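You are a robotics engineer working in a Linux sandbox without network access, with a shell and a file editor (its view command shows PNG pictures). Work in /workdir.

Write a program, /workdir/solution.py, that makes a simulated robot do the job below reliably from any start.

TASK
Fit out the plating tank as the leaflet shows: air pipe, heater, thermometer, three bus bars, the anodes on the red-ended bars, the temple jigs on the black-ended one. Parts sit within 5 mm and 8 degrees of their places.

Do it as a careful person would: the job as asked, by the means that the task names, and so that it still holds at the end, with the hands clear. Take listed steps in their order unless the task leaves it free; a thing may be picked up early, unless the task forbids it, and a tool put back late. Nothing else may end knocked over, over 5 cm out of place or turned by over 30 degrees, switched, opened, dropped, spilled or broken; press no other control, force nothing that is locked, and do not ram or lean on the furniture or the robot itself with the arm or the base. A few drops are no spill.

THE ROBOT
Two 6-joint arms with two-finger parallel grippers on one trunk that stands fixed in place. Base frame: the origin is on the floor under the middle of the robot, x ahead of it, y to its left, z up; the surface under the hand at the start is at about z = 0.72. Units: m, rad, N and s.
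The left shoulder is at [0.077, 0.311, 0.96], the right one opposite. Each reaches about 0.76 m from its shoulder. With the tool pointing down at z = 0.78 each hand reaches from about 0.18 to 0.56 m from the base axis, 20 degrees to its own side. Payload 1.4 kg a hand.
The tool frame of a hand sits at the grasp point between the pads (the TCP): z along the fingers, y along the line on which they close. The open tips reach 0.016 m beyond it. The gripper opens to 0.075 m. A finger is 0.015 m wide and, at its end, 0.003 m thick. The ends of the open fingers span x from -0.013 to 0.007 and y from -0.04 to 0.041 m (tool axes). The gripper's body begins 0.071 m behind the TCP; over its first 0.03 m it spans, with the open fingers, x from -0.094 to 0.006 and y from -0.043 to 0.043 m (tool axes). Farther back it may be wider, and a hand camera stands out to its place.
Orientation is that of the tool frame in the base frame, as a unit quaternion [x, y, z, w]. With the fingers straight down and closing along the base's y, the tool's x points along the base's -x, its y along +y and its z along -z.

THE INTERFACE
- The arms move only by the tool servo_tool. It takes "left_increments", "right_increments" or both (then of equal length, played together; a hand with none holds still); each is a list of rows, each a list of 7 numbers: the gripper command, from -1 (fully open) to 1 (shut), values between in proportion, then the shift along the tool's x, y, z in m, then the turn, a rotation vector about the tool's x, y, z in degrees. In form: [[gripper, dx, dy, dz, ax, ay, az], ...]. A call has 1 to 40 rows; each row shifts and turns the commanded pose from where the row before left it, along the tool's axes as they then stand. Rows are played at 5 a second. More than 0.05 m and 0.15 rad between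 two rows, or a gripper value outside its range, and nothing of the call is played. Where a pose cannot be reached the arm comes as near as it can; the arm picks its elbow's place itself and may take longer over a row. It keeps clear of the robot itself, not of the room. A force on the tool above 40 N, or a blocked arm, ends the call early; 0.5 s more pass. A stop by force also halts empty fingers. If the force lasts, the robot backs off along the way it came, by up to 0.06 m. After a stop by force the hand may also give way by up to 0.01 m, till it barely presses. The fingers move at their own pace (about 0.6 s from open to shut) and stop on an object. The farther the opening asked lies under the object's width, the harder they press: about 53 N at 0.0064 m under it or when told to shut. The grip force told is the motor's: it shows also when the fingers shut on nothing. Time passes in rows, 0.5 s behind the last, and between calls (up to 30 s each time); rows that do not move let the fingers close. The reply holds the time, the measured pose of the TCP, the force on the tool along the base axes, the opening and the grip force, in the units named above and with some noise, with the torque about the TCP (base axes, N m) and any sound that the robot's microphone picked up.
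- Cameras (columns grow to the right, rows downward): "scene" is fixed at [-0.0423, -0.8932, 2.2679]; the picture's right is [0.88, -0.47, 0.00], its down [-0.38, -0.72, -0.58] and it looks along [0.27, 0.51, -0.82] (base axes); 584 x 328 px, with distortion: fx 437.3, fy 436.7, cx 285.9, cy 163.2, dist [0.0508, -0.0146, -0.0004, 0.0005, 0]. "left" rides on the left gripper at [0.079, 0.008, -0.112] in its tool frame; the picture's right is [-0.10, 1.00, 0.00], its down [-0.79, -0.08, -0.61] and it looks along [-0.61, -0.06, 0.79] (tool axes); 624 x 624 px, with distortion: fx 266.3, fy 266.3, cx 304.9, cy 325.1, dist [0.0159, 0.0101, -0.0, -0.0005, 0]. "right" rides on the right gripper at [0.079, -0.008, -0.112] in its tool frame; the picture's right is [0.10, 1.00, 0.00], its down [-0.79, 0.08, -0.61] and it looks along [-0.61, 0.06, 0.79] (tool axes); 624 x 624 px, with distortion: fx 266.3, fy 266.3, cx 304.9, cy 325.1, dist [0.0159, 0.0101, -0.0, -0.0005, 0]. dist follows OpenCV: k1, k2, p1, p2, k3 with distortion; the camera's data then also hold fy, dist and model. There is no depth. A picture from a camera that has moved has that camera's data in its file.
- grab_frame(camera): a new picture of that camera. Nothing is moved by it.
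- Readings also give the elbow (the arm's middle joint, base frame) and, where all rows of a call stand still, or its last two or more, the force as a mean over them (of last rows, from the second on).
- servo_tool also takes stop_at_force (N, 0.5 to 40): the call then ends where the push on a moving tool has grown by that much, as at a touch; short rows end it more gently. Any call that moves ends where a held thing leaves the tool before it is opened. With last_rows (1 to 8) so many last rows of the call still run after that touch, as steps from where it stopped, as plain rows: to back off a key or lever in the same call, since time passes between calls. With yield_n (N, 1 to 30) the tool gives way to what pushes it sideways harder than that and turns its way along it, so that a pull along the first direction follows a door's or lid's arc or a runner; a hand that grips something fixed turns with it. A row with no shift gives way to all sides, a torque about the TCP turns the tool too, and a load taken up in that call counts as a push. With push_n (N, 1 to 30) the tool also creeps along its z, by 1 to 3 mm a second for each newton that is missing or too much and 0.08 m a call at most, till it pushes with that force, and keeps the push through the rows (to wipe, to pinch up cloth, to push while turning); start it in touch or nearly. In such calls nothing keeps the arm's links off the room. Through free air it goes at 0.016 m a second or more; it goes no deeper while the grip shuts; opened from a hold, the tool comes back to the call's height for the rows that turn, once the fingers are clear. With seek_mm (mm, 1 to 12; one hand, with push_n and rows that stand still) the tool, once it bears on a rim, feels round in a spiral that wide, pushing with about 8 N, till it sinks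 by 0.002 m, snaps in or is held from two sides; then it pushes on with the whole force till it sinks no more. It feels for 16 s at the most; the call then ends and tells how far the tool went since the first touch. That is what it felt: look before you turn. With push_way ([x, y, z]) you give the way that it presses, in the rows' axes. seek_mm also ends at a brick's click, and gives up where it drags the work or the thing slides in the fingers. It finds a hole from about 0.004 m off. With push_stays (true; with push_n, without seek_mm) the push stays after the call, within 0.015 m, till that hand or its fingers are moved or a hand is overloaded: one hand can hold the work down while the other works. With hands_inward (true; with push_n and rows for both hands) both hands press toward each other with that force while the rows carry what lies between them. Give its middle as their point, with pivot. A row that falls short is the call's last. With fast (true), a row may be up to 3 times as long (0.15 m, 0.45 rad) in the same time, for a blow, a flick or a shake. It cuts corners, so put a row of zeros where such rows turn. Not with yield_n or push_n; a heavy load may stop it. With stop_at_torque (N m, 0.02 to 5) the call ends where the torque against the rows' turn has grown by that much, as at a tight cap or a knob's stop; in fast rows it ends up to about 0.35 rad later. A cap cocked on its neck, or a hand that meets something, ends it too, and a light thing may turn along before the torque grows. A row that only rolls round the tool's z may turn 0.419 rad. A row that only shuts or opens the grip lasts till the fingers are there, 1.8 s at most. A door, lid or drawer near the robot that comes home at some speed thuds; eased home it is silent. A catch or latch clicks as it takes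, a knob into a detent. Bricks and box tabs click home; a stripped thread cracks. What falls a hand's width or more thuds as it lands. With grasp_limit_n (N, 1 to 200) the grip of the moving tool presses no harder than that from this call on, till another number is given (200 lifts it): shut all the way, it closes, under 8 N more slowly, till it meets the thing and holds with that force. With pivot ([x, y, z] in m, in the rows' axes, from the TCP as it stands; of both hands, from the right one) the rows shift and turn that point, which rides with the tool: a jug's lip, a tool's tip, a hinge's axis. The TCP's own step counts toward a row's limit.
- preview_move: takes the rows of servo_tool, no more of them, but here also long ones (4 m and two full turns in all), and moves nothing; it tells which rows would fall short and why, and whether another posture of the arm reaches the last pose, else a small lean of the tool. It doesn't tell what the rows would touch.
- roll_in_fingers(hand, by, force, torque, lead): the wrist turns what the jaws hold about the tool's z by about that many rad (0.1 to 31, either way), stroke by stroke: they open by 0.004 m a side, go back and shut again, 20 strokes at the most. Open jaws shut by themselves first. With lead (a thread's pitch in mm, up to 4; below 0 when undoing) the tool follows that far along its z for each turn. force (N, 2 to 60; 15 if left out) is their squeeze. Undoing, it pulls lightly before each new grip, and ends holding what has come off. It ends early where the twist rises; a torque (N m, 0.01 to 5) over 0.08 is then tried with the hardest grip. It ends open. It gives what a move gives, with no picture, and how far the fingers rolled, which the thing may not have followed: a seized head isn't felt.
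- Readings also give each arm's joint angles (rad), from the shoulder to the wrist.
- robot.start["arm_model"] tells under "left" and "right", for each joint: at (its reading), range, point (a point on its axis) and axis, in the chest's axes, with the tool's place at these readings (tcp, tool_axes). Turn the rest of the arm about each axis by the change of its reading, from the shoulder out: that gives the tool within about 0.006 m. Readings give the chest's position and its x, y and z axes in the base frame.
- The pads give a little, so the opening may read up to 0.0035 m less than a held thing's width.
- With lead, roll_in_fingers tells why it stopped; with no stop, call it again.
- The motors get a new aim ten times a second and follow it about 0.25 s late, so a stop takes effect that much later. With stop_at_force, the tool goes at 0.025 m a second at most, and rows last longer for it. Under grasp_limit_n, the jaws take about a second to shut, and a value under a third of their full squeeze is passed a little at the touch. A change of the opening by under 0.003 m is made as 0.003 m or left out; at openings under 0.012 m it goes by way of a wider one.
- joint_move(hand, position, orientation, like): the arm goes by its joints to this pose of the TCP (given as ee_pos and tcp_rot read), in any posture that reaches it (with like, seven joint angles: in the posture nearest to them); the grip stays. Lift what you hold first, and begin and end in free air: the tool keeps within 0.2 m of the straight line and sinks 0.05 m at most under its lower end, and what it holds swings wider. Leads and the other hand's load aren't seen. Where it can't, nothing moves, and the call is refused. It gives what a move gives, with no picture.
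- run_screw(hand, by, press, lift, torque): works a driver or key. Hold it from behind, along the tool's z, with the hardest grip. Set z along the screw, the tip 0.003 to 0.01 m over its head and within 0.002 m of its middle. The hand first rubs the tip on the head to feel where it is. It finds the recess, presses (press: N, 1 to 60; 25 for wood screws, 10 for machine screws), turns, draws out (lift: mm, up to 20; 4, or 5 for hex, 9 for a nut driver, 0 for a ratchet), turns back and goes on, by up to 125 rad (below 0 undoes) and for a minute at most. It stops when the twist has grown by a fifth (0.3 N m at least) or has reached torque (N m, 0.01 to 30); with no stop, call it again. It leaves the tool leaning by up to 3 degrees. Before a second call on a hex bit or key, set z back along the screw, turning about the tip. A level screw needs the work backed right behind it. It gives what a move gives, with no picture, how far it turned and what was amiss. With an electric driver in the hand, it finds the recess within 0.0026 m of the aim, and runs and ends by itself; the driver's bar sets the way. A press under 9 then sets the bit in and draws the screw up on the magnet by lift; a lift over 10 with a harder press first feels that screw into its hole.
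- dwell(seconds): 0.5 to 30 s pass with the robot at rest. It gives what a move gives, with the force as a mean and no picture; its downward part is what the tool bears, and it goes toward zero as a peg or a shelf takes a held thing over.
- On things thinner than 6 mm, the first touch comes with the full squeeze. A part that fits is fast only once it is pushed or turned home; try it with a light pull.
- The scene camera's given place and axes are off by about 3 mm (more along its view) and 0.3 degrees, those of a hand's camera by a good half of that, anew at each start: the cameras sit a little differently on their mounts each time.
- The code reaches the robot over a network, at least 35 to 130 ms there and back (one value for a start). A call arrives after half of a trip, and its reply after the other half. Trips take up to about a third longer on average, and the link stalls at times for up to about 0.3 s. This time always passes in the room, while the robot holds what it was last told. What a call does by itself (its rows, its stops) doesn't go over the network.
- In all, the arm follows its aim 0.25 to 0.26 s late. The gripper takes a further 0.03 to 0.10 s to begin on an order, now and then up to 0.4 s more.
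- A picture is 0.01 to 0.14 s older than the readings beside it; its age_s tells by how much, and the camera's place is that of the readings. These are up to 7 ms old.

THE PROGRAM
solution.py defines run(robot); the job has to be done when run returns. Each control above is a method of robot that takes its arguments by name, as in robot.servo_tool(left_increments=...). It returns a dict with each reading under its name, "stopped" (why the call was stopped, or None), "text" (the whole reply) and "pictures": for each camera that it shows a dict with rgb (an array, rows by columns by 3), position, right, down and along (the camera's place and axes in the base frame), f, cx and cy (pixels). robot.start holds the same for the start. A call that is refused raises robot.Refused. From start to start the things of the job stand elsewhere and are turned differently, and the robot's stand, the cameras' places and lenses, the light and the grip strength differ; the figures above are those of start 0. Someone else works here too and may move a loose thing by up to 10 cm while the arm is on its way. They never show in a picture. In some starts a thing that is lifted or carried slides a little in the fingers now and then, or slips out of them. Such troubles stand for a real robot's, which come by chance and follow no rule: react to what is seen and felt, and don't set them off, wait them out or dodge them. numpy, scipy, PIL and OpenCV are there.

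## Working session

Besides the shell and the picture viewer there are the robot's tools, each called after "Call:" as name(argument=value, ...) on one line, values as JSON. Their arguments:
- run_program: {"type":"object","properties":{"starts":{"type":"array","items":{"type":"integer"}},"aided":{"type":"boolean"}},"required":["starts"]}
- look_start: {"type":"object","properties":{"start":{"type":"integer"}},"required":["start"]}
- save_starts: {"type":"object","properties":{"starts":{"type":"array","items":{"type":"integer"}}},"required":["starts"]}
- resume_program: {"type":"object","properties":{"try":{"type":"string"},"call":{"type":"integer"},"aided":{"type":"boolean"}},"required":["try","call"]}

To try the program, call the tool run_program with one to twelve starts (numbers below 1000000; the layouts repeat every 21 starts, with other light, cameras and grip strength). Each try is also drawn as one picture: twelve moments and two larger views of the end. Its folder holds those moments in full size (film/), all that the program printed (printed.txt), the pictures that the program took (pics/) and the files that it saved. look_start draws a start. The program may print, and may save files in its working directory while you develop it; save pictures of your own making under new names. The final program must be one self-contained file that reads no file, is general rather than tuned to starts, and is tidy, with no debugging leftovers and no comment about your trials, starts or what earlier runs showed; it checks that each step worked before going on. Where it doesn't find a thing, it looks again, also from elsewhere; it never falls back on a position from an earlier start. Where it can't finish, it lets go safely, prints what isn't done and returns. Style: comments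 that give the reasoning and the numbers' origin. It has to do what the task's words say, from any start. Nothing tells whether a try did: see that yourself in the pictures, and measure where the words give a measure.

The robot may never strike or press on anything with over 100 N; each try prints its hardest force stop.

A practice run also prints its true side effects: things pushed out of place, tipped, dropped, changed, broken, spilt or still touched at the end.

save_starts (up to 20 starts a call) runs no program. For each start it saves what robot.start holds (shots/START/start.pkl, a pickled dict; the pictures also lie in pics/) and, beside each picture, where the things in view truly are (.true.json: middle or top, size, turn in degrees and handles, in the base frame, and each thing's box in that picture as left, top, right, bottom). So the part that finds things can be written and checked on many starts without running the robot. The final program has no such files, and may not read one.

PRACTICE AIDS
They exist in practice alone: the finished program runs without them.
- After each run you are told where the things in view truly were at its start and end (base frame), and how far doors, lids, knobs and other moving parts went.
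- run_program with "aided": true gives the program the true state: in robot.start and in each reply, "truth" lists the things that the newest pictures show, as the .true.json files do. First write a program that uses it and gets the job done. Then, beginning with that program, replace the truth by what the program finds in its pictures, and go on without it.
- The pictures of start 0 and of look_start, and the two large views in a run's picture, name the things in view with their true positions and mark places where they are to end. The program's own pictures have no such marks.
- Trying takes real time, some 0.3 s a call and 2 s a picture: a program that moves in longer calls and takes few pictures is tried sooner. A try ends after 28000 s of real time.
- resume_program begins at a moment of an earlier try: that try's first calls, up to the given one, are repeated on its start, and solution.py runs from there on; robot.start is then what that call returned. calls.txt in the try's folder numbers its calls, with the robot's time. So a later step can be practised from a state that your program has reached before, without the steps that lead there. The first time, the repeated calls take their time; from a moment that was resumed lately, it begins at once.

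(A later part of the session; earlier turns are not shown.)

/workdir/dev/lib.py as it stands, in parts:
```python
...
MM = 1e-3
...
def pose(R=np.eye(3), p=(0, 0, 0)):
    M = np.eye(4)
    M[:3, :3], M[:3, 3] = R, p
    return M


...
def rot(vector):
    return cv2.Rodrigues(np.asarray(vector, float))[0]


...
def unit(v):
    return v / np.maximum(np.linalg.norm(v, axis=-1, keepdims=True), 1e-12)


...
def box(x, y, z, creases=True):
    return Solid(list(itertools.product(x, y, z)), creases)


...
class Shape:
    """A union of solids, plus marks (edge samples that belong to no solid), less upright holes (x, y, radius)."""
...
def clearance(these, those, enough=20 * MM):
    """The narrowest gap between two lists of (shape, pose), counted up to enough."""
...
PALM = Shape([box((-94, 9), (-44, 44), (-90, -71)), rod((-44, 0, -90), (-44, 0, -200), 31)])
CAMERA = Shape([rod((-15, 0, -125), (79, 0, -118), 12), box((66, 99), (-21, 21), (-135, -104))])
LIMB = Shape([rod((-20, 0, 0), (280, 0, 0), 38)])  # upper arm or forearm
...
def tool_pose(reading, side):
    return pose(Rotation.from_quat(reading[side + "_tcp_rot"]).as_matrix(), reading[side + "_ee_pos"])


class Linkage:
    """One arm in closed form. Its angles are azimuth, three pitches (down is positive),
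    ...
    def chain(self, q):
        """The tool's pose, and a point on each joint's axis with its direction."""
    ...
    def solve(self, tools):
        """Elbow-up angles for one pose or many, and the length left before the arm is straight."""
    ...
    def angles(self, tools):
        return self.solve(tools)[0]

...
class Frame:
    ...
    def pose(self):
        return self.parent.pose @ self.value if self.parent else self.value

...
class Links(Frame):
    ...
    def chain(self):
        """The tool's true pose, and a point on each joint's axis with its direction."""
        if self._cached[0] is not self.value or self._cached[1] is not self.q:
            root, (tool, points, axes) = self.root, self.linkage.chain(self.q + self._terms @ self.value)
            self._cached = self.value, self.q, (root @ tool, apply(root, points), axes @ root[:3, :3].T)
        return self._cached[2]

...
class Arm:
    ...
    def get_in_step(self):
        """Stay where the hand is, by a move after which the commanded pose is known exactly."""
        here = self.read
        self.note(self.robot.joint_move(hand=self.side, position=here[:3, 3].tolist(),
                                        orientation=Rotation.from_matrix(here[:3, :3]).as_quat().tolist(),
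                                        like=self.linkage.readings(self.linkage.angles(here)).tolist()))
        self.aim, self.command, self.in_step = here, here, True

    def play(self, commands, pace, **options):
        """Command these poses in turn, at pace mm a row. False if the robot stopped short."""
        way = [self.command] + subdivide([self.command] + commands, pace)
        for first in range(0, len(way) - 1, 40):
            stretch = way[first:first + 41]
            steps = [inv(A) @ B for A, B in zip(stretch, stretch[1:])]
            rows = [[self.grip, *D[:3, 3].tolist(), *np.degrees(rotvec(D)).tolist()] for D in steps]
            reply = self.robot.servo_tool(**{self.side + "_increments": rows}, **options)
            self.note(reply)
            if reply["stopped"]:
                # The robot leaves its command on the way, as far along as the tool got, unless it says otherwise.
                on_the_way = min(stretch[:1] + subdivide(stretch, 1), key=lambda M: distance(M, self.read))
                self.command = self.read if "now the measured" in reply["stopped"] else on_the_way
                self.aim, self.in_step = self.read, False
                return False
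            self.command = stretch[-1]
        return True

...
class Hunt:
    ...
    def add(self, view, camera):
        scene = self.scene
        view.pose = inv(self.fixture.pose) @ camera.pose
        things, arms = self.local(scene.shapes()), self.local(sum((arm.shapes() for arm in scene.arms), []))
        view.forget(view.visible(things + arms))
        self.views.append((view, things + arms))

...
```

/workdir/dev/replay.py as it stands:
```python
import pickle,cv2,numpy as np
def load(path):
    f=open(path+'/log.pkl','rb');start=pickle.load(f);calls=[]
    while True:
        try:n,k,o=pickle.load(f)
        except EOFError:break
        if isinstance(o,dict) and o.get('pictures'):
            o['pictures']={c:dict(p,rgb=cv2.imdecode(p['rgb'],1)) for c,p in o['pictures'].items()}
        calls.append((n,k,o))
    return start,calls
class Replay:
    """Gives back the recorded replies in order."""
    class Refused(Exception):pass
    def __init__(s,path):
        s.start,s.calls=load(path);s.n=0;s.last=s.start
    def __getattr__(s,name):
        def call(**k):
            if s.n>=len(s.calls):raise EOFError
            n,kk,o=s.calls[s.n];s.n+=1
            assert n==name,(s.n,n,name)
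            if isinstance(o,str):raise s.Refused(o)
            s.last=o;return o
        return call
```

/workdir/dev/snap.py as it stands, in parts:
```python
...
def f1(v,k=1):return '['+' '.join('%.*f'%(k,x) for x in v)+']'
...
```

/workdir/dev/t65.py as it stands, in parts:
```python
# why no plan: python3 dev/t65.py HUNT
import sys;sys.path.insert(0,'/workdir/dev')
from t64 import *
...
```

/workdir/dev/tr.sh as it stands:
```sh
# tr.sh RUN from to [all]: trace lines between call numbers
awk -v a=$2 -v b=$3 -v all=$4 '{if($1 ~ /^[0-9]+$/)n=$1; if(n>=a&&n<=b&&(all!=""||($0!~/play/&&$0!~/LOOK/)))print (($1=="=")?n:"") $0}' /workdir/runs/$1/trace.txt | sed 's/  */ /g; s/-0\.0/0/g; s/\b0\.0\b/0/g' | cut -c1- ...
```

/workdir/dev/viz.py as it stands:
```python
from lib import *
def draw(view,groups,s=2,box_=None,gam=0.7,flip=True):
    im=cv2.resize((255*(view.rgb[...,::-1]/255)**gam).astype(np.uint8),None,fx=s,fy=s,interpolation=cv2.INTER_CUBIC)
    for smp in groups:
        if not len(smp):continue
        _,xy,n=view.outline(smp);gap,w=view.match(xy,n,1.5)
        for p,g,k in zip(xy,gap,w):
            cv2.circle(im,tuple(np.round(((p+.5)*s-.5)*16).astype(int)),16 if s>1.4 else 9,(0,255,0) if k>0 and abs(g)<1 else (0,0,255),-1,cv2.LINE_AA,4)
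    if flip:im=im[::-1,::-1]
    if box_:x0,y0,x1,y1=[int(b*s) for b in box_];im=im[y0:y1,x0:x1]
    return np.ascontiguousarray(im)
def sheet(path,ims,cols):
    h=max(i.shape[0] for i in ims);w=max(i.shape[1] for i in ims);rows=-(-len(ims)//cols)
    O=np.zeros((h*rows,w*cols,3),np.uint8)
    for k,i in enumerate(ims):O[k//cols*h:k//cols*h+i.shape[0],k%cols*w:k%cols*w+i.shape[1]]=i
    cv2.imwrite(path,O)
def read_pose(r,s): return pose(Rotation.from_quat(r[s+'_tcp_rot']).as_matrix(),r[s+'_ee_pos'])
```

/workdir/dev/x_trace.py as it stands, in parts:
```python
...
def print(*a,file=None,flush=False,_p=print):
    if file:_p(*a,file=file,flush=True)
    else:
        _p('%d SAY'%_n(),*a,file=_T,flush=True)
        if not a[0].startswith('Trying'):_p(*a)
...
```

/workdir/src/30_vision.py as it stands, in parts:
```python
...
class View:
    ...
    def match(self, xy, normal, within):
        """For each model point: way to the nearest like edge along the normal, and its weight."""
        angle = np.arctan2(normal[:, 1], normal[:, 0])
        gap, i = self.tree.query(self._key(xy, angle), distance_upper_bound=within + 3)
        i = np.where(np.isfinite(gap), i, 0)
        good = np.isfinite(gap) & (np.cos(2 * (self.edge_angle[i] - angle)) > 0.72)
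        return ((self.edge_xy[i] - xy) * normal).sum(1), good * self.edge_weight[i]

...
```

```bash
cd /workdir && cat src/40_linkage.py src/50_belief.py
```

```text
# ----------------------------------------------------------------- kinematics

def tool_pose(reading, side):
    return pose(Rotation.from_quat(reading[side + "_tcp_rot"]).as_matrix(), reading[side + "_ee_pos"])


class Linkage:
    """One arm in closed form. Its angles are azimuth, three pitches (down is positive),
    wrist yaw and roll; all are zero with the arm stretched out straight ahead."""

    AXES = "zyyyzx"
    JOINTS = [0, 1, 3, 4, 5, 6]  # the third of the seven listed joints is rigid
    TOOL_AXES = np.array([[0, 0, 1.0], [0, 1, 0], [-1, 0, 0]])

    def __init__(self, start, side):
        model = {key: np.array(value) for key, value in start["arm_model"][side].items()}
        chest = np.array(start["chest position"])
        point, axis = model["point"][self.JOINTS] + chest, unit(model["axis"][self.JOINTS])
        tool = pose(Rotation.from_matrix(model["tool_axes"].T).as_matrix(), model["tcp"] + chest)
        wrist = point[5] + axis[5] * ((point[4] - point[5]) @ axis[5])
        self.base = np.r_[point[0, :2], point[1, 2]]
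        self.lengths = np.linalg.norm(np.diff([self.base, *point[1:4], wrist], axis=0), axis=1)
        self.wrist = apply(inv(tool), wrist)
        self.at_start = self.angles(tool)
        self.signs = np.sign((self.chain(self.at_start)[2] * axis).sum(1))
        self.zero = model["at"][self.JOINTS] - self.signs * self.at_start
        self.limits = np.sort((model["range"][self.JOINTS].T - self.zero) * self.signs, axis=0)

    def chain(self, q):
        """The tool's pose, and a point on each joint's axis with its direction."""
        R, p, points, axes = np.eye(3), self.base, [], []
        for angle, name, length in zip(q, self.AXES, [*self.lengths, 0, 0]):
            k = "xyz".index(name)
            points.append(p)
            axes.append(R[:, k])
            R = R @ rot(np.eye(3)[k] * angle)
            p = p + length * R[:, 0]
        R = R @ self.TOOL_AXES
        return pose(R, p - R @ self.wrist), np.array(points), np.array(axes)

    def tool(self, q):
        return self.chain(q)[0]

    def jacobian(self, q):
        """Shift and turn of the tool, in base axes, for each joint."""
        tool, points, axes = self.chain(q)
        return np.vstack([np.cross(axes, tool[:3, 3] - points).T, axes.T])

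    def solve(self, tools):
        """Elbow-up angles for one pose or many, and the length left before the arm is straight."""
        offset, upper, fore, link = self.lengths
        R = tools[..., :3, :3]
        x, y, z = np.moveaxis(tools[..., :3, 3] + R @ self.wrist - self.base, -1, 0)
        azimuth = np.arctan2(y, x)
        c, s = np.cos(azimuth), np.sin(azimuth)
        along = R[..., 2]
        out, across = along[..., 0] * c + along[..., 1] * s, along[..., 1] * c - along[..., 0] * s
        pitch, yaw = np.arctan2(-along[..., 2], out), np.arcsin(across.clip(-1, 1))
        yaw_axis = np.stack([np.sin(pitch) * c, np.sin(pitch) * s, np.cos(pitch)], -1)
        roll = np.arctan2((R[..., 1] * yaw_axis).sum(-1), -(R[..., 0] * yaw_axis).sum(-1))
        r, z = np.hypot(x, y) - offset - link * np.cos(pitch), z + link * np.sin(pitch)
        span = np.hypot(r, z)
        elbow = np.arccos(((span ** 2 - upper ** 2 - fore ** 2) / (2 * upper * fore)).clip(-1, 1))
        shoulder = -np.arctan2(z, r) - np.arctan2(fore * np.sin(elbow), upper + fore * np.cos(elbow))
        return np.stack([azimuth, shoulder, elbow, pitch - shoulder - elbow, yaw, roll], -1), upper + fore - span

    def angles(self, tools):
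        return self.solve(tools)[0]

    def readings(self, q):
        """The seven joint readings that belong to these angles."""
        return np.insert(self.zero + self.signs * q, 2, 0.0)
# --------------------------------------------------------------------- belief
#
# The hands lie millimetres and degrees from where the motors say, and the fits are to a
# millimetre. So one Kalman filter holds all that is uncertain: each arm's errors, the
# camera mounts, and the pose of every thing relative to whatever carries it. A picture
# measures a thing relative to a camera and so corrects everything between the two.

class Belief:
    def __init__(self):
        self.cov, self.frames = np.zeros((0, 0)), []

    def enrol(self, frame, sigmas):
        first = len(self.cov)
        self.cov = block_diag(self.cov, np.diag(sigmas ** 2))
        self.frames.append(frame)
        return slice(first, len(self.cov))

    def spread(self, J):
        return J @ self.cov @ J.T

    def update(self, J, spread, change, narrowed):
        """Learn that J @ error, with covariance spread so far, is change with covariance narrowed."""
        gain = np.linalg.solve(spread, J @ self.cov).T
        self.cov = self.cov - gain @ (spread - narrowed) @ gain.T
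        self.cov = (self.cov + self.cov.T) / 2
        for frame in self.frames:
            frame.correct(gain[frame.slot] @ change)

    def fade(self, slot, keep, root):
        """Keep that share of what is known about these errors, and add fresh ones: root's columns."""
        scale = np.ones(len(self.cov))
        scale[slot] = keep
        self.cov = self.cov * scale * scale[:, None]
        self.cov[slot, slot] += root @ root.T

    def save(self):
        return self.cov, [(frame.parent, frame.value) for frame in self.frames]

    def restore(self, saved):
        self.cov = saved[0]
        for frame, (parent, value) in zip(self.frames, saved[1]):
            frame.parent, frame.value = parent, value


class Frame:
    """An uncertain pose (its value) relative to a parent frame, or to the base."""

    located = True

    def __init__(self, belief, parent, value, sigmas):
        self.belief, self.parent, self.value = belief, parent, value
        self.slot = belief.enrol(self, sigmas)

    @property
    def pose(self):
        return self.parent.pose @ self.value if self.parent else self.value

    def jacobian(self):
        """How this frame moves in the base frame with each error that the belief holds."""
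        J = self.parent.jacobian() if self.parent else np.zeros((6, len(self.belief.cov)))
        J[:, self.slot] = adjoint(self.pose)
        return J

    def relative_to(self, other):
        """The same, for its motion against another frame and in its own axes."""
        return adjoint(inv(self.pose)) @ (self.jacobian() - other.jacobian())

    def correct(self, error):
        self.value = self.value @ screw(error)

    def loosen(self, sigmas, axes=np.eye(4)):
        """It may have moved by so much along and about these axes, given in its own frame."""
        self.belief.fade(self.slot, 1, adjoint(axes) * sigmas)

    def assume(self, parent, value, sigmas):
        """Forget all about it and start from a guess."""
        self.parent, self.value = parent, value
        self.belief.fade(self.slot, 0, np.diag(sigmas))

    def hand_to(self, parent, turned=np.eye(4)):
        """From now on it rides on another frame, turned so about its own axes."""
        change = np.eye(len(self.belief.cov))
        change[self.slot] = adjoint(inv(turned)) @ self.relative_to(parent)
        self.belief.cov = self.belief.spread(change)
        self.parent, self.value = parent, inv(parent.pose) @ self.pose @ turned


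class Links(Frame):
    """The tool's pose as the links really stand. Its value is a list of joint errors (rad):
    fixed offsets, give under gravity, and play that changes as each joint moves.

    The figures are this type of arm's, from hand-camera pictures in many postures."""

    OFFSET = np.array([0.005, 0.006, 0.005, 0.04, 0.02, 0.05])
    GIVE = np.array([0, 1.2, 1.4, 5.3, 14.7, 0]) * 1e-3  # per N m
    GIVE_SPREAD = np.array([0.01, 0.3, 0.4, 1, 2.5, 4]) * 1e-3
    PLAY = np.array([0.003, 0.0022, 0.0015, 0.0025, 0.0025, 0.002])
    NOSE_UP = 0.95  # degrees: the readings allow for the mean sag

    def __init__(self, belief, linkage):
        shoulder = Frame(belief, None, pose(p=linkage.base) @ turn("y", -self.NOSE_UP),
                         slack(1, 1, 1, 0.17, 0.17, 0.05))
        super().__init__(belief, shoulder, np.r_[np.zeros(6), self.GIVE, np.zeros(6)],
                         np.r_[self.OFFSET, self.GIVE_SPREAD, self.PLAY])
        self.linkage, self.q = linkage, linkage.at_start
        self._terms, self._cached = self.terms(self.q), (None, None, None)
        # The readings are true in position, despite the offsets, with the tool pointing
        # down in the middle of its range.
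        self.lever = linkage.jacobian(linkage.angles(hand_at((440, linkage.base[1] / MM, 850), 0, 0)))[:3]

    def terms(self, q):
        # Rough masses (kg) at elbow, wrist and gripper: their scale is part of the give.
        tool, points, axes = self.linkage.chain(q)
        torque = np.zeros(6)
        for place, mass, joints in ((points[2], 1.0, 2), (points[3], 0.6, 3), (points[4], 0.6, 4),
                                    (apply(tool, (-0.044, 0, -0.09)), 0.7, 6)):
            torque[:joints] += (np.cross(place - points, (0, 0, -9.8 * mass)) * axes).sum(1)[:joints]
        return np.hstack([np.eye(6), np.diag(torque), np.eye(6)])

    def read(self, q):
        """Take new motor angles. Play is taken up within about a degree of travel."""
        keep = np.exp(-np.abs(q - self.q) / 0.02)
        self.q, self._terms = q, self.terms(q)
        self.shake(keep)

    def shake(self, keep=0.0, size=1.0):
        self.value = np.r_[self.value[:12], keep * self.value[12:]]
        self.belief.fade(slice(self.slot.stop - 6, self.slot.stop), keep,
                         np.diag(size * self.PLAY * np.sqrt(1 - keep ** 2)))

    @property
    def root(self):
        """Takes the linkage's own base frame to the true one."""
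        return self.parent.pose @ pose(p=-self.linkage.base - self.lever @ self.value[:6])

    def chain(self):
        """The tool's true pose, and a point on each joint's axis with its direction."""
        if self._cached[0] is not self.value or self._cached[1] is not self.q:
            root, (tool, points, axes) = self.root, self.linkage.chain(self.q + self._terms @ self.value)
            self._cached = self.value, self.q, (root @ tool, apply(root, points), axes @ root[:3, :3].T)
        return self._cached[2]

    @property
    def pose(self):
        return self.chain()[0]

    def jacobian(self):
        _, points, axes = self.chain()
        J = self.parent.jacobian()
        J[:, self.slot] = np.c_[np.cross(points, axes), axes].T @ self._terms
        J[:3, self.slot.start:self.slot.start + 6] -= self.lever
        return J

    def correct(self, error):
        self.value = self.value + error

    def motors_for(self, tool):
        """The motor angles that put the links at this pose."""
        q = self.linkage.angles(inv(self.root) @ tool)
        return q - self.terms(q - self._terms @ self.value) @ self.value

    def margin(self, tools):
        """How far the poses are inside the arm's range. A degree at a joint counts as 3 mm."""
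        q, spare = self.linkage.solve(inv(self.root) @ tools)
        q = q - self.value[:6]
        room = np.minimum(q - self.linkage.limits[0], self.linkage.limits[1] - q).min(-1)
        return np.minimum(spare, 3 * MM * np.degrees(room))

    def nearest(self, q):
        """The nearest link angles that are 2 degrees inside the range, with the elbow still bent."""
        q = q + max(0, np.radians(12) - q[2]) * np.array([0, -0.5, 1, -0.5, 0, 0])  # this keeps the hand's place
        return q.clip(*self.linkage.limits + self.value[:6] + np.radians([[2], [-2]]))
```

```bash
cd /workdir && bash dev/tr.sh 034_start43 752 812 all | grep " r " | grep -v LOOK | cut -c1-150; echo; bash dev/tr.sh 034_start60 880 926 all | grep " l " | grep -v LOOK | cut -c1-150; cat dev/txt.py
```

```text
 752 r play1 at [521 -76 938] miss [0.3 -0.4 0.2] [0.1 -1.5 -0.5] trim [-3.6 0.5 -4.4] F [1 0 -4] w 24.2 
 753 r play40 at [584 -62 946] miss [39.5 12.3 13.4] [3.1 -10.5 -0.1] trim [0 0 0] F [-10 -0 -4] w 21.3 
 757 r play41 at [386 -238 1014] miss [15.4 7.6 -41.9] [1.6 -7.1 0] trim [0 0 0] F [5 1 2] w 21.3 
 760 r play35 at [550 -74 939] miss [35.0 14.1 -12.8] [2.8 -8.3 -0.4] trim [0 0 0] F [-7 -5 -1] w 75.0 
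 763 r play31 at [551 -76 934] miss [35.4 10.2 -13.0] [2.0 -8.5 0.1] trim [0 0 0] F [-9 -5 -2] w 75.0 
 766 r play31 at [551 -79 934] miss [33.0 10.6 -14.8] [1.6 -8.1 0.2] trim [0 0 0] F [8 4 1] w 75.0 
 770 r play42 at [342 -417 983] miss [22.6 10.3 -53.6] [2.3 -8.2 -0.7] trim [0 0 0] F [4 -1 2] w 75.0 
 775 r play9 at [342 -419 982] miss [23.0 7.7 -54.1] [1.8 -8.1 -0.4] trim [0 0 0] F [-0 2 -3] w 75.0 
 779 r play9 at [343 -419 982] miss [24.1 8.1 -54.9] [2.0 -8.3 -0.3] trim [0 0 0] F [-1 1 -3] w 75.0 
 784 r play10 at [343 -418 982] miss [23.6 8.6 -54.9] [1.8 -8.3 -0.4] trim [0 0 0] F [2 0 -4] w 75.0 
 788 r play10 at [344 -419 983] miss [24.5 8.3 -53.7] [1.8 -8.3 -0.2] trim [0 0 0] F [-3 2 -2] w 75.0 
 792 r play9 at [344 -418 982] miss [25.0 8.7 -54.6] [2.0 -8.2 -0.2] trim [0 0 0] F [-1 1 -4] w 75.0 
 796 r play9 at [342 -418 982] miss [22.8 9.0 -54.8] [2.1 -8.0 -0.4] trim [0 0 0] F [-2 0 -2] w 75.0 
 801 r play25 at [549 -73 938] miss [34.9 12.7 -11.7] [2.7 -9.0 -0.5] trim [0 0 0] F [-8 -4 -1] w 75.0 
 804 r play31 at [552 -75 935] miss [35.2 12.1 -12.0] [2.0 -8.4 0.3] trim [0 0 0] F [-1 -1 1] w 75.0 
 807 r play31 at [550 -79 933] miss [32.2 10.3 -16.1] [1.6 -7.5 0.1] trim [0 0 0] F [8 3 0] w 75.0 
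 810 r play27 at [392 -238 1014] miss [20.4 8.0 -40.0] [1.7 -8.2 -0.7] trim [0 0 0] F [5 2 2] w 75.0 

 908 l play42 at [404 -45 942] miss [-0.5 0.6 -1.0] [0.1 -0.5 -0.6] trim [0 0 0] F [-5 5 -0] w 74.5 
 911 l play31 at [400 -46 941] miss [-0.8 0 -1.1] [0.1 -0.1 0.4] trim [0 0 0] F [-6 6 -2] w 74.5 
 914 l play31 at [398 -42 936] miss [-1.1 -0.4 -4.5] [-0.1 0 0.2] trim [0 0 0] F [2 -2 -1] w 74.5 
 918 l play33 at [352 -23 904] miss [-1.5 2.0 -6.8] [0.5 0.4 -0.1] trim [0 0 0] F [3 -4 -2] w 21.5 
 921 l play1 at [348 -21 759] miss [-2.6 5.4 -9.4] [1.4 1.3 0.1] trim [0 0 0] F [0 3 3] w 21.5 
 924 l play1 at [354 -33 769] miss [2.3 -4.7 2.5] [-1.1 -0.4 -0.1] trim [0.2 -1.0 1.2] F [-1 2 3] w 21.5 
 925 l play1 at [356 -33 765] miss [0 -2.2 1.6] [-0.8 -0.6 -0.3] trim [-0.7 0.2 0.2] F [-1 2 5] w 21.5 
 926 l play1 at [356 -33 765] miss [-3.2 0.2 4.0] [-0.8 -0.6 -0.3] trim [-0.7 1.1 -0.5] F [-2 2 4] w 21.5 
import sys;sys.path.insert(0,'dev')
from replay import *
st,calls=load('runs/'+sys.argv[1])
for n in map(int,sys.argv[2:]):
    name,k,o=calls[n-1];print(n,name,{a:b for a,b in o.items() if a not in('pictures','truth','text') and not a.startswith(('left_','right_','chest'))},[ (a,b) for a,b in o.items() if 'grip' in a or 'grasp' in a],repr(o['text'][:160]))
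```

```bash
cd /workdir && sed -i "s/\[:160\]/[:420]/" dev/txt.py; python3 dev/txt.py 034_start43 753 | cut -c1-900; cat > /tmp/q.py <<'E'
import sys;sys.path.insert(0,'/workdir/dev')
from replay import *
import glob,re
for run in sys.argv[1:]:
    st,calls=load('runs/'+run)
    for n,(name,k,o) in enumerate(calls,1):
        if name=='servo_tool' and isinstance(o,dict):
            t=o['text'].split('\n')[0]
            t=re.sub(r'[-\d.]+','#',t)
            if n==1 or t not in globals().setdefault('seen',set()):seen.add(t);print(run,n,o['stopped'],'|',o['text'].split('\n')[0][:400])
E
python3 /tmp/q.py 034_start43 034_start60; bash dev/tr.sh 034_start60 926 1000 all | grep " l " | grep -v LOOK | cut -c1-130 | awk 'NR%3==1'
```

```text
753 servo_tool {'stopped': None, 'clock': 1158.1, "right joints allow a turn about the tool's z of": [0.0, -0.524]} [('left_grip_width', 0.0746), ('left_grasp_force', 0.0), ('right_grip_width', 0.0213), ('right_grasp_force', 0.0)] 'clock: 1158.1\nleft_ee_pos: [0.318, 0.4214, 1.0317]\nleft_tcp_rot: [-0.019, 0.988, 0.002, 0.154]\nleft_wrist_force: [-0.4, 0.2, 1.1]\nleft_torque: [0.01, -0.01, -0.05]\nleft_grip_width: 0.0746\nleft_grasp_force: 0.0\nleft_joint angles: [-0.452, -0.04, 0.0, 1.648, 1.25, 1.447, -0.396]\nleft_elbow: [0.0688, 0.3039, 1.2239]\nright_ee_pos: [0.5839, -0.062, 0.9459]\nright_tcp_rot: [0.74, -0.561, -0.183, -0.323]\nright_wrist_force: ['
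034_start43 2 None | clock: 5.9
 926 l play1 at [356 -33 765] miss [-3.2 0.2 4.0] [-0.8 -0.6 -0.3] trim [-0.7 1.1 -0.5] F [-2 2 4] w 21.5 
 929 l play1 at [356 -33 765] miss [-3.2 0.2 4.1] [-0.8 -0.6 -0.3] trim [2.9 1.0 -4.1] F [-1 2 4] w 21.5 
 932 l play1 at [356 -33 765] miss [-6.4 2.7 6.3] [-0.8 -0.6 -0.3] trim [6.5 -1.1 -7.7] F [-1 1 3] w 21.5 
 935 l play1 at [364 -39 763] miss [-1.5 -0.6 7.1] [-1.3 -1.1 -0.1] trim [10.0 -3.2 -10.0] F [-2 2 5] w 21.5 
 938 l play1 at [367 -40 760] miss [-1.8 0.6 6.0] [-1.3 -1.1 -0.1] trim [10.0 -2.8 -10.0] F [-3 2 4] w 21.5 
 941 l play1 at [367 -41 761] miss [-1.4 0 6.5] [-1.3 -1.1 -0.1] trim [10.0 -3.3 -10.0] F [-2 0 3] w 21.5 
 944 l play1 at [371 -44 760] miss [-0.6 -0.9 8.5] [-1.7 -1.4 -0.1] trim [10.0 -2.3 -10.0] F [-2 -1 2] w 21.5 
 947 l play1 at [374 -46 758] miss [-0.8 -0.1 8.1] [-1.7 -1.4 -0.1] trim [10.0 -1.5 -10.0] F [-2 2 4] w 21.5 
 952 l play1 at [376 -46 758] miss [-0.5 -0.3 8.4] [-1.7 -1.4 -0.1] trim [10.0 -1.6 -10.0] F [-2 -0 -4] w 21.5 
 955 l play1 at [373 -44 753] miss [-2.7 1.9 3.5] [-0.4 -0.5 -0.4] trim [10.0 -2.2 -10.0] F [1 -1 -5] w 21.5 
 960 l play1 at [369 -41 755] miss [-4.4 2.4 0.2] [0.2 0.1 -0.1] trim [10.0 -4.0 -10.0] F [3 -2 -5] w 5.3 
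 963 l play1 at [369 -41 755] miss [-5.3 1.9 -1.5] [0.5 0.4 0] trim [10.0 -7.3 -8.9] F [1 3 -4] w 5.3 
 966 l play1 at [369 -41 757] miss [-6.7 1.8 -2.1] [1.2 0.9 0.1] trim [10.0 -9.7 -6.6] F [0 2 -6] w 5.3 
 969 l play1 at [368 -40 760] miss [-8.2 2.0 -2.0] [1.7 1.3 0] trim [10.0 -10.0 -3.9] F [2 -2 -8] w 5.3 
 972 l play1 at [368 -40 761] miss [-8.4 2.0 -0.7] [1.9 1.6 -0.1] trim [10.0 -10.0 -1.3] F [1 -2 -8] w 5.3 
 975 l play1 at [368 -40 780] miss [-8.6 1.8 1.0] [1.6 1.4 -0.2] trim [10.0 -10.0 -0.7] F [2 -3 -8] w 5.3 
 978 l play1 at [369 -40 797] miss [-8.4 1.6 0.1] [1.8 1.4 -0.2] trim [10.0 -10.0 -1.1] F [2 -3 -8] w 5.3 
 981 l play1 at [368 -40 816] miss [-9.1 2.0 1.8] [1.6 1.3 -0.2] trim [10.0 -10.0 -1.0] F [2 -3 -8] w 5.3 
 984 l play1 at [368 -39 832] miss [-9.5 3.0 0] [1.9 1.6 -0.3] trim [10.0 -10.0 -0.8] F [1 1 -8] w 5.3 
 987 l play1 at [371 -41 852] miss [-7.6 1.0 2.2] [1.3 1.3 -0.2] trim [10.0 -10.0 -1.0] F [0 -1 -8] w 5.3 
 990 l play1 at [370 -40 868] miss [-8.5 1.4 0.5] [1.4 1.3 -0.2] trim [10.0 -10.0 -1.8] F [1 0 -7] w 5.3 
 995 l play27 at [381 -33 833] miss [-13.5 9.3 11.4] [0.1 -0.3 0.2] trim [0 0 0] F [-6 4 -2] w 5.3 
 1000 l play1 at [380 -33 826] miss [-14.6 7.7 6.3] [0.5 0.6 0] trim [3.6 -3.6 -3.6] F [-7 5 -1] w 5.3 
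```

```bash
cd /workdir && cat > /tmp/q.py <<'E'
import sys;sys.path.insert(0,'/workdir/dev')
from replay import *
import glob,re
seen={}
for run in sys.argv[1:]:
    st,calls=load(run)
    for n,(name,k,o) in enumerate(calls,1):
        if name in('servo_tool','joint_move') and isinstance(o,dict):
            for line in o['text'].split('\n'):
                if re.match(r'(clock|left_|right_|chest|truth)',line):continue
                t=re.sub(r'[-\d.]+','#',line).replace('left','X').replace('right','X')[:110]
                seen.setdefault(t,[]).append((run[5:],n,line[:500]))
for t,v in seen.items():print(len(v),v[0],[x[:2] for x in v[1:8]])
E
python3 /tmp/q.py runs/034_start43 runs/034_start60; bash dev/tr.sh 034_start60 924 940 all | cut -c1-130
```

```text
1839 ('034_start43', 2, "right joints allow a turn about the tool's z of: [2.618, -1.571]") [('034_start43', 4), ('034_start43', 7), ('034_start43', 8), ('034_start43', 11), ('034_start43', 12), ('034_start43', 15), ('034_start43', 16)]
167 ('034_start43', 878, 'stops so far: 1, the hardest at 44 N') [('034_start43', 879), ('034_start43', 882), ('034_start43', 883), ('034_start43', 884), ('034_start43', 885), ('034_start43', 886), ('034_start43', 887)]
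1 ('034_start43', 878, 'stopped in row 1 (right hand): the force on the tool passed its limit at 44 N (the readings are from after the stop); the commanded pose is now the measured one') []
2 ('034_start60', 926, "left hand out of reach, approached as far as the arm can: row 1 (row 1: the arm would meet the robot's body; short by 0.005 m and 0.0 rad)") [('034_start60', 930)]
1 ('034_start60', 1384, 'stopped in row 1 (left hand): the held thing left the tool; the commanded pose is now the measured one') []
 924 l play1 at [354 -33 769] miss [2.3 -4.7 2.5] [-1.1 -0.4 -0.1] trim [0.2 -1.0 1.2] F [-1 2 3] w 21.5 
 925 l play1 at [356 -33 765] miss [0 -2.2 1.6] [-0.8 -0.6 -0.3] trim [-0.7 0.2 0.2] F [-1 2 5] w 21.5 
 926 l play1 at [356 -33 765] miss [-3.2 0.2 4.0] [-0.8 -0.6 -0.3] trim [-0.7 1.1 -0.5] F [-2 2 4] w 21.5 
 927 l play1 at [356 -33 765] miss [-3.2 0.2 4.0] [-0.8 -0.6 -0.3] trim [0.5 1.1 -1.7] F [-1 2 4] w 21.5 
 928 l play1 at [356 -33 765] miss [-3.2 0.2 4.1] [-0.8 -0.6 -0.3] trim [1.7 1.1 -2.9] F [-1 1 4] w 21.5 
 929 l play1 at [356 -33 765] miss [-3.2 0.2 4.1] [-0.8 -0.6 -0.3] trim [2.9 1.0 -4.1] F [-1 2 4] w 21.5 
 930 l play1 at [356 -33 765] miss [-6.4 2.7 6.3] [-0.8 -0.6 -0.3] trim [4.1 1.0 -5.3] F [-2 2 4] w 21.5 
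 931 l play1 at [356 -33 765] miss [-6.4 2.7 6.3] [-0.8 -0.6 -0.3] trim [5.3 0 -6.5] F [-1 1 3] w 21.5 
 932 l play1 at [356 -33 765] miss [-6.4 2.7 6.3] [-0.8 -0.6 -0.3] trim [6.5 -1.1 -7.7] F [-1 1 3] w 21.5 
 933 l play1 at [358 -33 764] miss [-3.9 2.8 5.6] [-0.7 -0.8 -0.1] trim [7.7 -2.1 -8.9] F [-2 1 4] w 21.5 
 934 l play1 at [363 -38 763] miss [-2.7 0.1 6.2] [-1.1 -1.0 0] trim [8.9 -3.2 -10.0] F [-2 2 5] w 21.5 
 935 l play1 at [364 -39 763] miss [-1.5 -0.6 7.1] [-1.3 -1.1 -0.1] trim [10.0 -3.2 -10.0] F [-2 2 5] w 21.5 
 936 l play1 at [364 -38 763] miss [-1.2 -0.1 6.6] [-1.2 -1.1 -0.1] trim [10.0 -3.0 -10.0] F [-2 2 4] w 21.5 
 937 l play1 at [364 -38 763] miss [-1.2 -0.1 6.6] [-1.2 -1.1 -0.1] trim [10.0 -2.9 -10.0] F [-2 1 4] w 21.5 
 938 l play1 at [367 -40 760] miss [-1.8 0.6 6.0] [-1.3 -1.1 -0.1] trim [10.0 -2.8 -10.0] F [-3 2 4] w 21.5 
 939 l play1 at [367 -40 760] miss [-1.9 0.5 6.0] [-1.3 -1.1 -0.1] trim [10.0 -3.0 -10.0] F [-2 2 4] w 21.5 
 940 l play1 at [367 -40 760] miss [-1.9 0.5 6.0] [-1.3 -1.1 -0.1] trim [10.0 -3.2 -10.0] F [-2 2 5] w 21.5 
```

```bash
cd /workdir && cat > /tmp/q2.py <<'E'
import sys;sys.path.insert(0,'/workdir/dev')
from replay import *
st,calls=load('runs/034_start43')
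for n in (752,753,754):
    name,k,o=calls[n-1];print(n,name,[l for l in o['text'].split('\n') if not l.startswith(('left','truth'))]);
name,k,o=calls[752]
rows=np.array(k['right_increments']);print(rows.shape)
lk=Linkage(st,'right');M=tool_pose(calls[751][2],'right');print(np.degrees(lk.limits).round())
for r in rows:
    M=M@pose(rot(np.radians(r[4:])),r[1:4]);print(f1(M[:3,3]/MM,0),f1(np.degrees(lk.angles(M)),0),round(lk.solve(M)[1]/MM),end=' | ')
print();print('read',f1(np.degrees(lk.angles(tool_pose(o,'right'))),0),f1(tool_pose(o,'right')[:3,3]/MM,0))
E
python3 /tmp/q2.py; sed -n '751,755p' runs/034_start43/calls.txt
```

```text
752 servo_tool ['clock: 1148.5', 'right_ee_pos: [0.5212, -0.0764, 0.9378]', 'right_tcp_rot: [0.661, -0.578, 0.295, -0.377]', 'right_wrist_force: [0.8, 0.1, -4.1]', 'right_torque: [0.08, -0.04, 0.02]', 'right_grip_width: 0.0242', 'right_grasp_force: 0.0', 'right_joint angles: [0.649, 0.396, 0.0, 1.958, -0.161, 1.955, -1.255]', 'right_elbow: [0.1571, -0.226, 1.2039]', "right joints allow a turn about the tool's z of: [3.316, -0.698]", 'chest position: [0.0001, -0.0001, 0.96]', 'chest axes: [[1.0, 0.0, 0.0], [0.0, 1.0, 0.0], [0.0, 0.0, 1.0]]']
753 servo_tool ['clock: 1158.1', 'right_ee_pos: [0.5839, -0.062, 0.9459]', 'right_tcp_rot: [0.74, -0.561, -0.183, -0.323]', 'right_wrist_force: [-10.2, -0.5, -3.5]', 'right_torque: [0.34, -1.45, -0.02]', 'right_grip_width: 0.0213', 'right_grasp_force: 0.0', 'right_joint angles: [0.304, 1.061, 0.0, 0.452, 1.246, 0.895, -1.405]', 'right_elbow: [0.2989, -0.2248, 1.0889]', "right joints allow a turn about the tool's z of: [0.0, -0.524]", 'chest position: [0.0, -0.0001, 0.96]', 'chest axes: [[1.0, 0.0, 0.0001], [0.0, 1.0, 0.0], [-0.0001, 0.0, 1.0]]']
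754 dwell ['clock: 1160.1', 'right_ee_pos: [0.5774, -0.0635, 0.9184]', 'right_tcp_rot: [0.738, -0.571, -0.201, -0.298]', 'right_wrist_force: [11.7, 3.4, 2.2]', 'right_mean force: [10.59, 2.81, 0.36]', 'right_torque: [-0.02, 0.05, 0.0]', 'right_grip_width: 0.0213', 'right_grasp_force: 0.0', 'right_joint angles: [0.305, 1.082, 0.0, 0.504, 1.236, 0.895, -1.405]', 'right_elbow: [0.3009, -0.2239, 1.084]', 'chest position: [0.0001, -0.0001, 0.96]', 'chest axes: [[1.0, 0.0, 0.0], [0.0, 1.0, 0.0], [0.0, 0.0, 1.0]]']
(40, 7)
751 1147.6 s servo_tool
752 1148.5 s servo_tool
753 1158.1 s servo_tool
754 1160.1 s dwell
755 1160.2 s grab_frameTraceback (most recent call last):
  File "/tmp/q2.py", line 8, in <module>
    lk=Linkage(st,'right');M=tool_pose(calls[751][2],'right');print(np.degrees(lk.limits).round())
       ^^^^^^^
NameError: name 'Linkage' is not defined
```

```bash
cd /workdir && sed -i 's/^from replay import \*/from replay import *\nfrom snap import */' /tmp/q2.py && python3 /tmp/q2.py | tail -5
```

```text
(40, 7)
[[-148. -178.  -12.  -74.  -88. -118.]
 [ 173.   28.  161.  102.   88.  118.]]
[528 -69 934] [37 -66 96 6 -19 -72] 171 | [531 -68 929] [36 -65 94 9 -18 -72] 164 | [535 -66 927] [36 -64 92 11 -16 -73] 157 | [539 -64 926] [35 -63 90 14 -15 -73] 150 | [543 -62 924] [35 -62 88 16 -13 -73] 143 | [547 -60 923] [34 -61 85 18 -12 -73] 137 | [550 -58 921] [34 -60 83 20 -10 -73] 130 | [553 -57 920] [33 -59 81 23 -8 -74] 124 | [556 -56 919] [33 -58 79 25 -7 -74] 117 | [559 -54 917] [32 -57 77 27 -5 -74] 111 | [562 -54 916] [32 -56 75 30 -4 -74] 105 | [564 -53 915] [31 -55 72 32 -2 -75] 100 | [566 -52 914] [31 -54 70 34 -1 -75] 94 | [568 -52 913] [30 -53 68 36 1 -75] 88 | [569 -51 912] [30 -52 66 39 2 -75] 83 | [571 -51 911] [29 -51 64 41 4 -76] 78 | [572 -51 910] [29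 -50 62 43 5 -76] 73 | [573 -51 910] [28 -50 59 45 7 -76] 68 | [573 -51 909] [28 -49 57 48 8 -76] 63 | [574 -51 909] [27 -48 55 50 10 -76] 59 | [574 -52 909] [27 -47 53 52 11 -77] 54 | [574 -52 909] [26 -46 51 55 13 -77] 50 | [574 -53 909] [26 -45 49 57 14 -77] 46 | [573 -53 909] [25 -44 47 59 16 -77] 42 | [573 -54 909] [25 -43 44 61 17 -78] 38 | [572 -55 909] [24 -42 42 64 19 -78] 35 | [571 -56 910] [24 -41 40 66 21 -78] 31 | [570 -57 910] [23 -40 38 68 22 -78] 28 | [568 -58 911] [23 -39 36 71 24 -79] 25 | [567 -59 912] [22 -38 34 73 25 -79] 22 | [565 -60 913] [22 -37 32 75 27 -79] 20 | [563 -61 914] [21 -36 30 77 28 -79] 17 | [561 -62 916] [21 -35 27 80 30 -79] 15 | [559 -64 917] [20 -34 25 82 31 -80] 13 | [557 -65 919] [20 -33 23 84 33 -80] 11 | [554 -66 921] [19 -32 21 86 34 -80] 9 | [551 -68 922] [19 -31 19 89 36 -80] 7 | [549 -69 924] [18 -30 17 91 37 -81] 6 | [546 -70 927] [18 -30 15 93 39 -81] 4 | [543 -72 929] [17 -29 13 95 40 -81] 3 | 
read [17 -29 12 85 39 -80] [584 -62 946]
```

```bash
cd /workdir && cat > /tmp/q3.py <<'E'
import re,glob,sys,numpy as np
rows=[]
for f in sorted(glob.glob('/workdir/runs/03[1-4]_*/trace.txt')):
    if '034_start43' in f or '034_start60' in f:continue
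    for l in open(f):
        m=re.match(r'\s*(\d+) ([lr]) play(\d+) at \[(.*?)\] miss \[(.*?)\] \[(.*?)\] trim \[0.0 0.0 0.0\]',l)
        if m:rows.append((np.linalg.norm([float(x) for x in m[5].split()]),np.linalg.norm([float(x) for x in m[6].split()]),f[14:-10],l.strip()[:110]))
a=np.array([r[:2] for r in rows]);print(len(a),np.percentile(a,[50,90,99,99.9],axis=0))
for r in sorted(rows,key=lambda r:-r[0])[:14]:print('%.0f %.1f'%r[:2],*r[2:])
print()
for r in sorted(rows,key=lambda r:-r[1])[:8]:print('%.0f %.1f'%r[:2],*r[2:])
E
python3 /tmp/q3.py
```

```text
3241 [[ 2.38537209  0.50990195]
 [ 6.03406994  1.25698051]
 [12.36900486  2.3693064 ]
 [17.36048901  3.49325015]]
36 8.5 034_start58 841 r play50 at [577 -87 942] miss [34.3 9.9 7.2] [2.3 -8.2 -0.1] trim [0.0 0.0 0.0] F [-7 0 -4] w 21.3
23 1.8 032_start57 1245 l play46 at [321 426 1056] miss [-1.7 2.3 23.1] [1.5 1.0 0.4] trim [0.0 0.0 0.0] F [-1 -2 -2] w 22.0
18 1.8 034_start58 1035 l play31 at [363 -78 922] miss [-5.6 5.2 -15.8] [1.6 0.2 -0.7] trim [0.0 0.0 0.0] F [6 -7 3] w 74.9
17 1.6 034_start58 1103 l play31 at [362 -79 923] miss [-4.6 5.9 -15.7] [1.4 0.0 -0.7] trim [0.0 0.0 0.0] F [6 -8 2] w 74.9
17 3.7 032_start57 603 r play31 at [591 -107 875] miss [-7.2 -3.0 -15.4] [-1.2 3.5 -0.4] trim [0.0 0.0 0.0] F [7 3 -5] w 16.5
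17 3.2 032_start45 535 r play2 at [583 -71 875] miss [-7.9 -2.5 -15.1] [-1.4 2.9 0.4] trim [0.0 0.0 0.0] F [6 2 -5] w 15.7
17 0.3 032_start57 1228 l play1 at [353 -61 817] miss [-0.2 1.6 17.0] [-0.3 -0.1 0.1] trim [0.0 0.0 0.0] F [1 -3 -5] w 22.0
17 3.5 034_start45 520 r play90 at [589 -76 876] miss [-3.2 -6.7 -15.2] [-1.9 2.9 -0.4] trim [0.0 0.0 0.0] F [-3 0 1] w 16.4
17 3.4 034_start47 389 r play43 at [590 -108 883] miss [-7.7 -4.9 -14.2] [-1.2 3.2 -0.2] trim [0.0 0.0 0.0] F [-8 -3 -1] w 16.5
17 3.2 034_start61 448 r play61 at [621 -98 888] miss [-6.9 -2.5 -15.1] [-0.9 3.1 -0.3] trim [0.0 0.0 0.0] F [-3 -1 1] w 16.3
17 3.1 032_start45 487 r play87 at [584 -71 875] miss [-6.9 -3.3 -14.9] [-1.5 2.7 0.3] trim [0.0 0.0 0.0] F [1 1 1] w 15.7
17 3.4 032_start45 583 r play2 at [585 -69 875] miss [-6.4 -1.1 -15.3] [-1.7 2.9 0.7] trim [0.0 0.0 0.0] F [7 4 -5] w 15.7
17 3.4 032_start57 613 r play3 at [591 -105 873] miss [-6.4 -2.6 -15.0] [-0.7 3.3 0.0] trim [0.0 0.0 0.0] F [7 2 -6] w 16.5
16 1.6 034_start58 1167 l play31 at [351 -78 923] miss [-3.9 3.7 -15.5] [1.4 -0.1 -0.8] trim [0.0 0.0 0.0] F [5 -6 1] w 74.9

36 8.5 034_start58 841 r play50 at [577 -87 942] miss [34.3 9.9 7.2] [2.3 -8.2 -0.1] trim [0.0 0.0 0.0] F [-7 0 -4] w 21.3
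14 4.4 034_start45 624 r play1 at [345 -84 787] miss [-9.5 -8.4 6.0] [-2.6 3.5 0.6] trim [0.0 0.0 0.0] F [-0 0 3] w 21.2
17 3.7 032_start57 603 r play31 at [591 -107 875] miss [-7.2 -3.0 -15.4] [-1.2 3.5 -0.4] trim [0.0 0.0 0.0] F [7 3 -5] w 16.5
15 3.5 032_start52 597 r play6 at [597 -116 885] miss [-8.0 -3.6 -12.5] [-1.4 3.1 -0.8] trim [0.0 0.0 0.0] F [5 2 -4] w 5.6
17 3.5 034_start45 520 r play90 at [589 -76 876] miss [-3.2 -6.7 -15.2] [-1.9 2.9 -0.4] trim [0.0 0.0 0.0] F [-3 0 1] w 16.4
17 3.4 032_start45 583 r play2 at [585 -69 875] miss [-6.4 -1.1 -15.3] [-1.7 2.9 0.7] trim [0.0 0.0 0.0] F [7 4 -5] w 15.7
17 3.4 034_start47 389 r play43 at [590 -108 883] miss [-7.7 -4.9 -14.2] [-1.2 3.2 -0.2] trim [0.0 0.0 0.0] F [-8 -3 -1] w 16.5
17 3.4 032_start57 613 r play3 at [591 -105 873] miss [-6.4 -2.6 -15.0] [-0.7 3.3 0.0] trim [0.0 0.0 0.0] F [7 2 -6] w 16.5
```

```bash
cd /workdir && cat > /tmp/q4.py <<'E'
import sys;sys.path.insert(0,'/workdir/dev')
from snap import *
from replay import load
st,calls=load('runs/034_start60')
lk=Linkage(st,'left')
shelf=Shape([box((-50,165),(-430,430),(850,895))])
for n in (921,924,926,930,935,944,952,955):
    M=tool_pose(calls[n-1][2],'left');_,points,axes=lk.chain(lk.angles(M))
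    limbs=[(LIMB,pose(np.c_[way,axes[1],np.cross(way,axes[1])],a)) for a,way in zip(points[1:3],unit(np.diff(points[1:4],axis=0)))]
    print(n,f1(M[:3,3]/MM,0),f1(np.degrees(lk.angles(M)),0),[round(clearance([s],[(shelf,np.eye(4))],.2)/MM) for s in [(PALM,M),(CAMERA,M)]+limbs],f1(points[3]/MM,0),f1(points[4]/MM,0))
E
python3 /tmp/q4.py
```

```text
921 [348 -21 759] [-59 -46 125 -45 17 54] [5, 62, 14, -15] [189 84 904] [221 31 863]
924 [354 -33 769] [-60 -45 124 -49 18 55] [6, 63, 14, -15] [190 78 900] [222 23 863]
926 [356 -33 765] [-60 -44 123 -49 18 56] [7, 65, 14, -14] [191 78 896] [223 23 860]
930 [356 -33 765] [-60 -44 123 -49 18 56] [7, 65, 14, -14] [191 78 896] [223 23 860]
935 [364 -39 763] [-59 -43 121 -49 18 56] [14, 71, 14, -9] [197 73 893] [231 17 857]
944 [371 -44 760] [-58 -41 119 -49 17 56] [20, 77, 15, -4] [203 68 887] [238 13 852]
952 [376 -46 758] [-58 -40 118 -49 17 56] [23, 80, 15, -1] [207 66 886] [242 11 850]
955 [373 -44 753] [-58 -41 118 -47 16 56] [22, 80, 15, -1] [207 65 886] [242 11 849]
```

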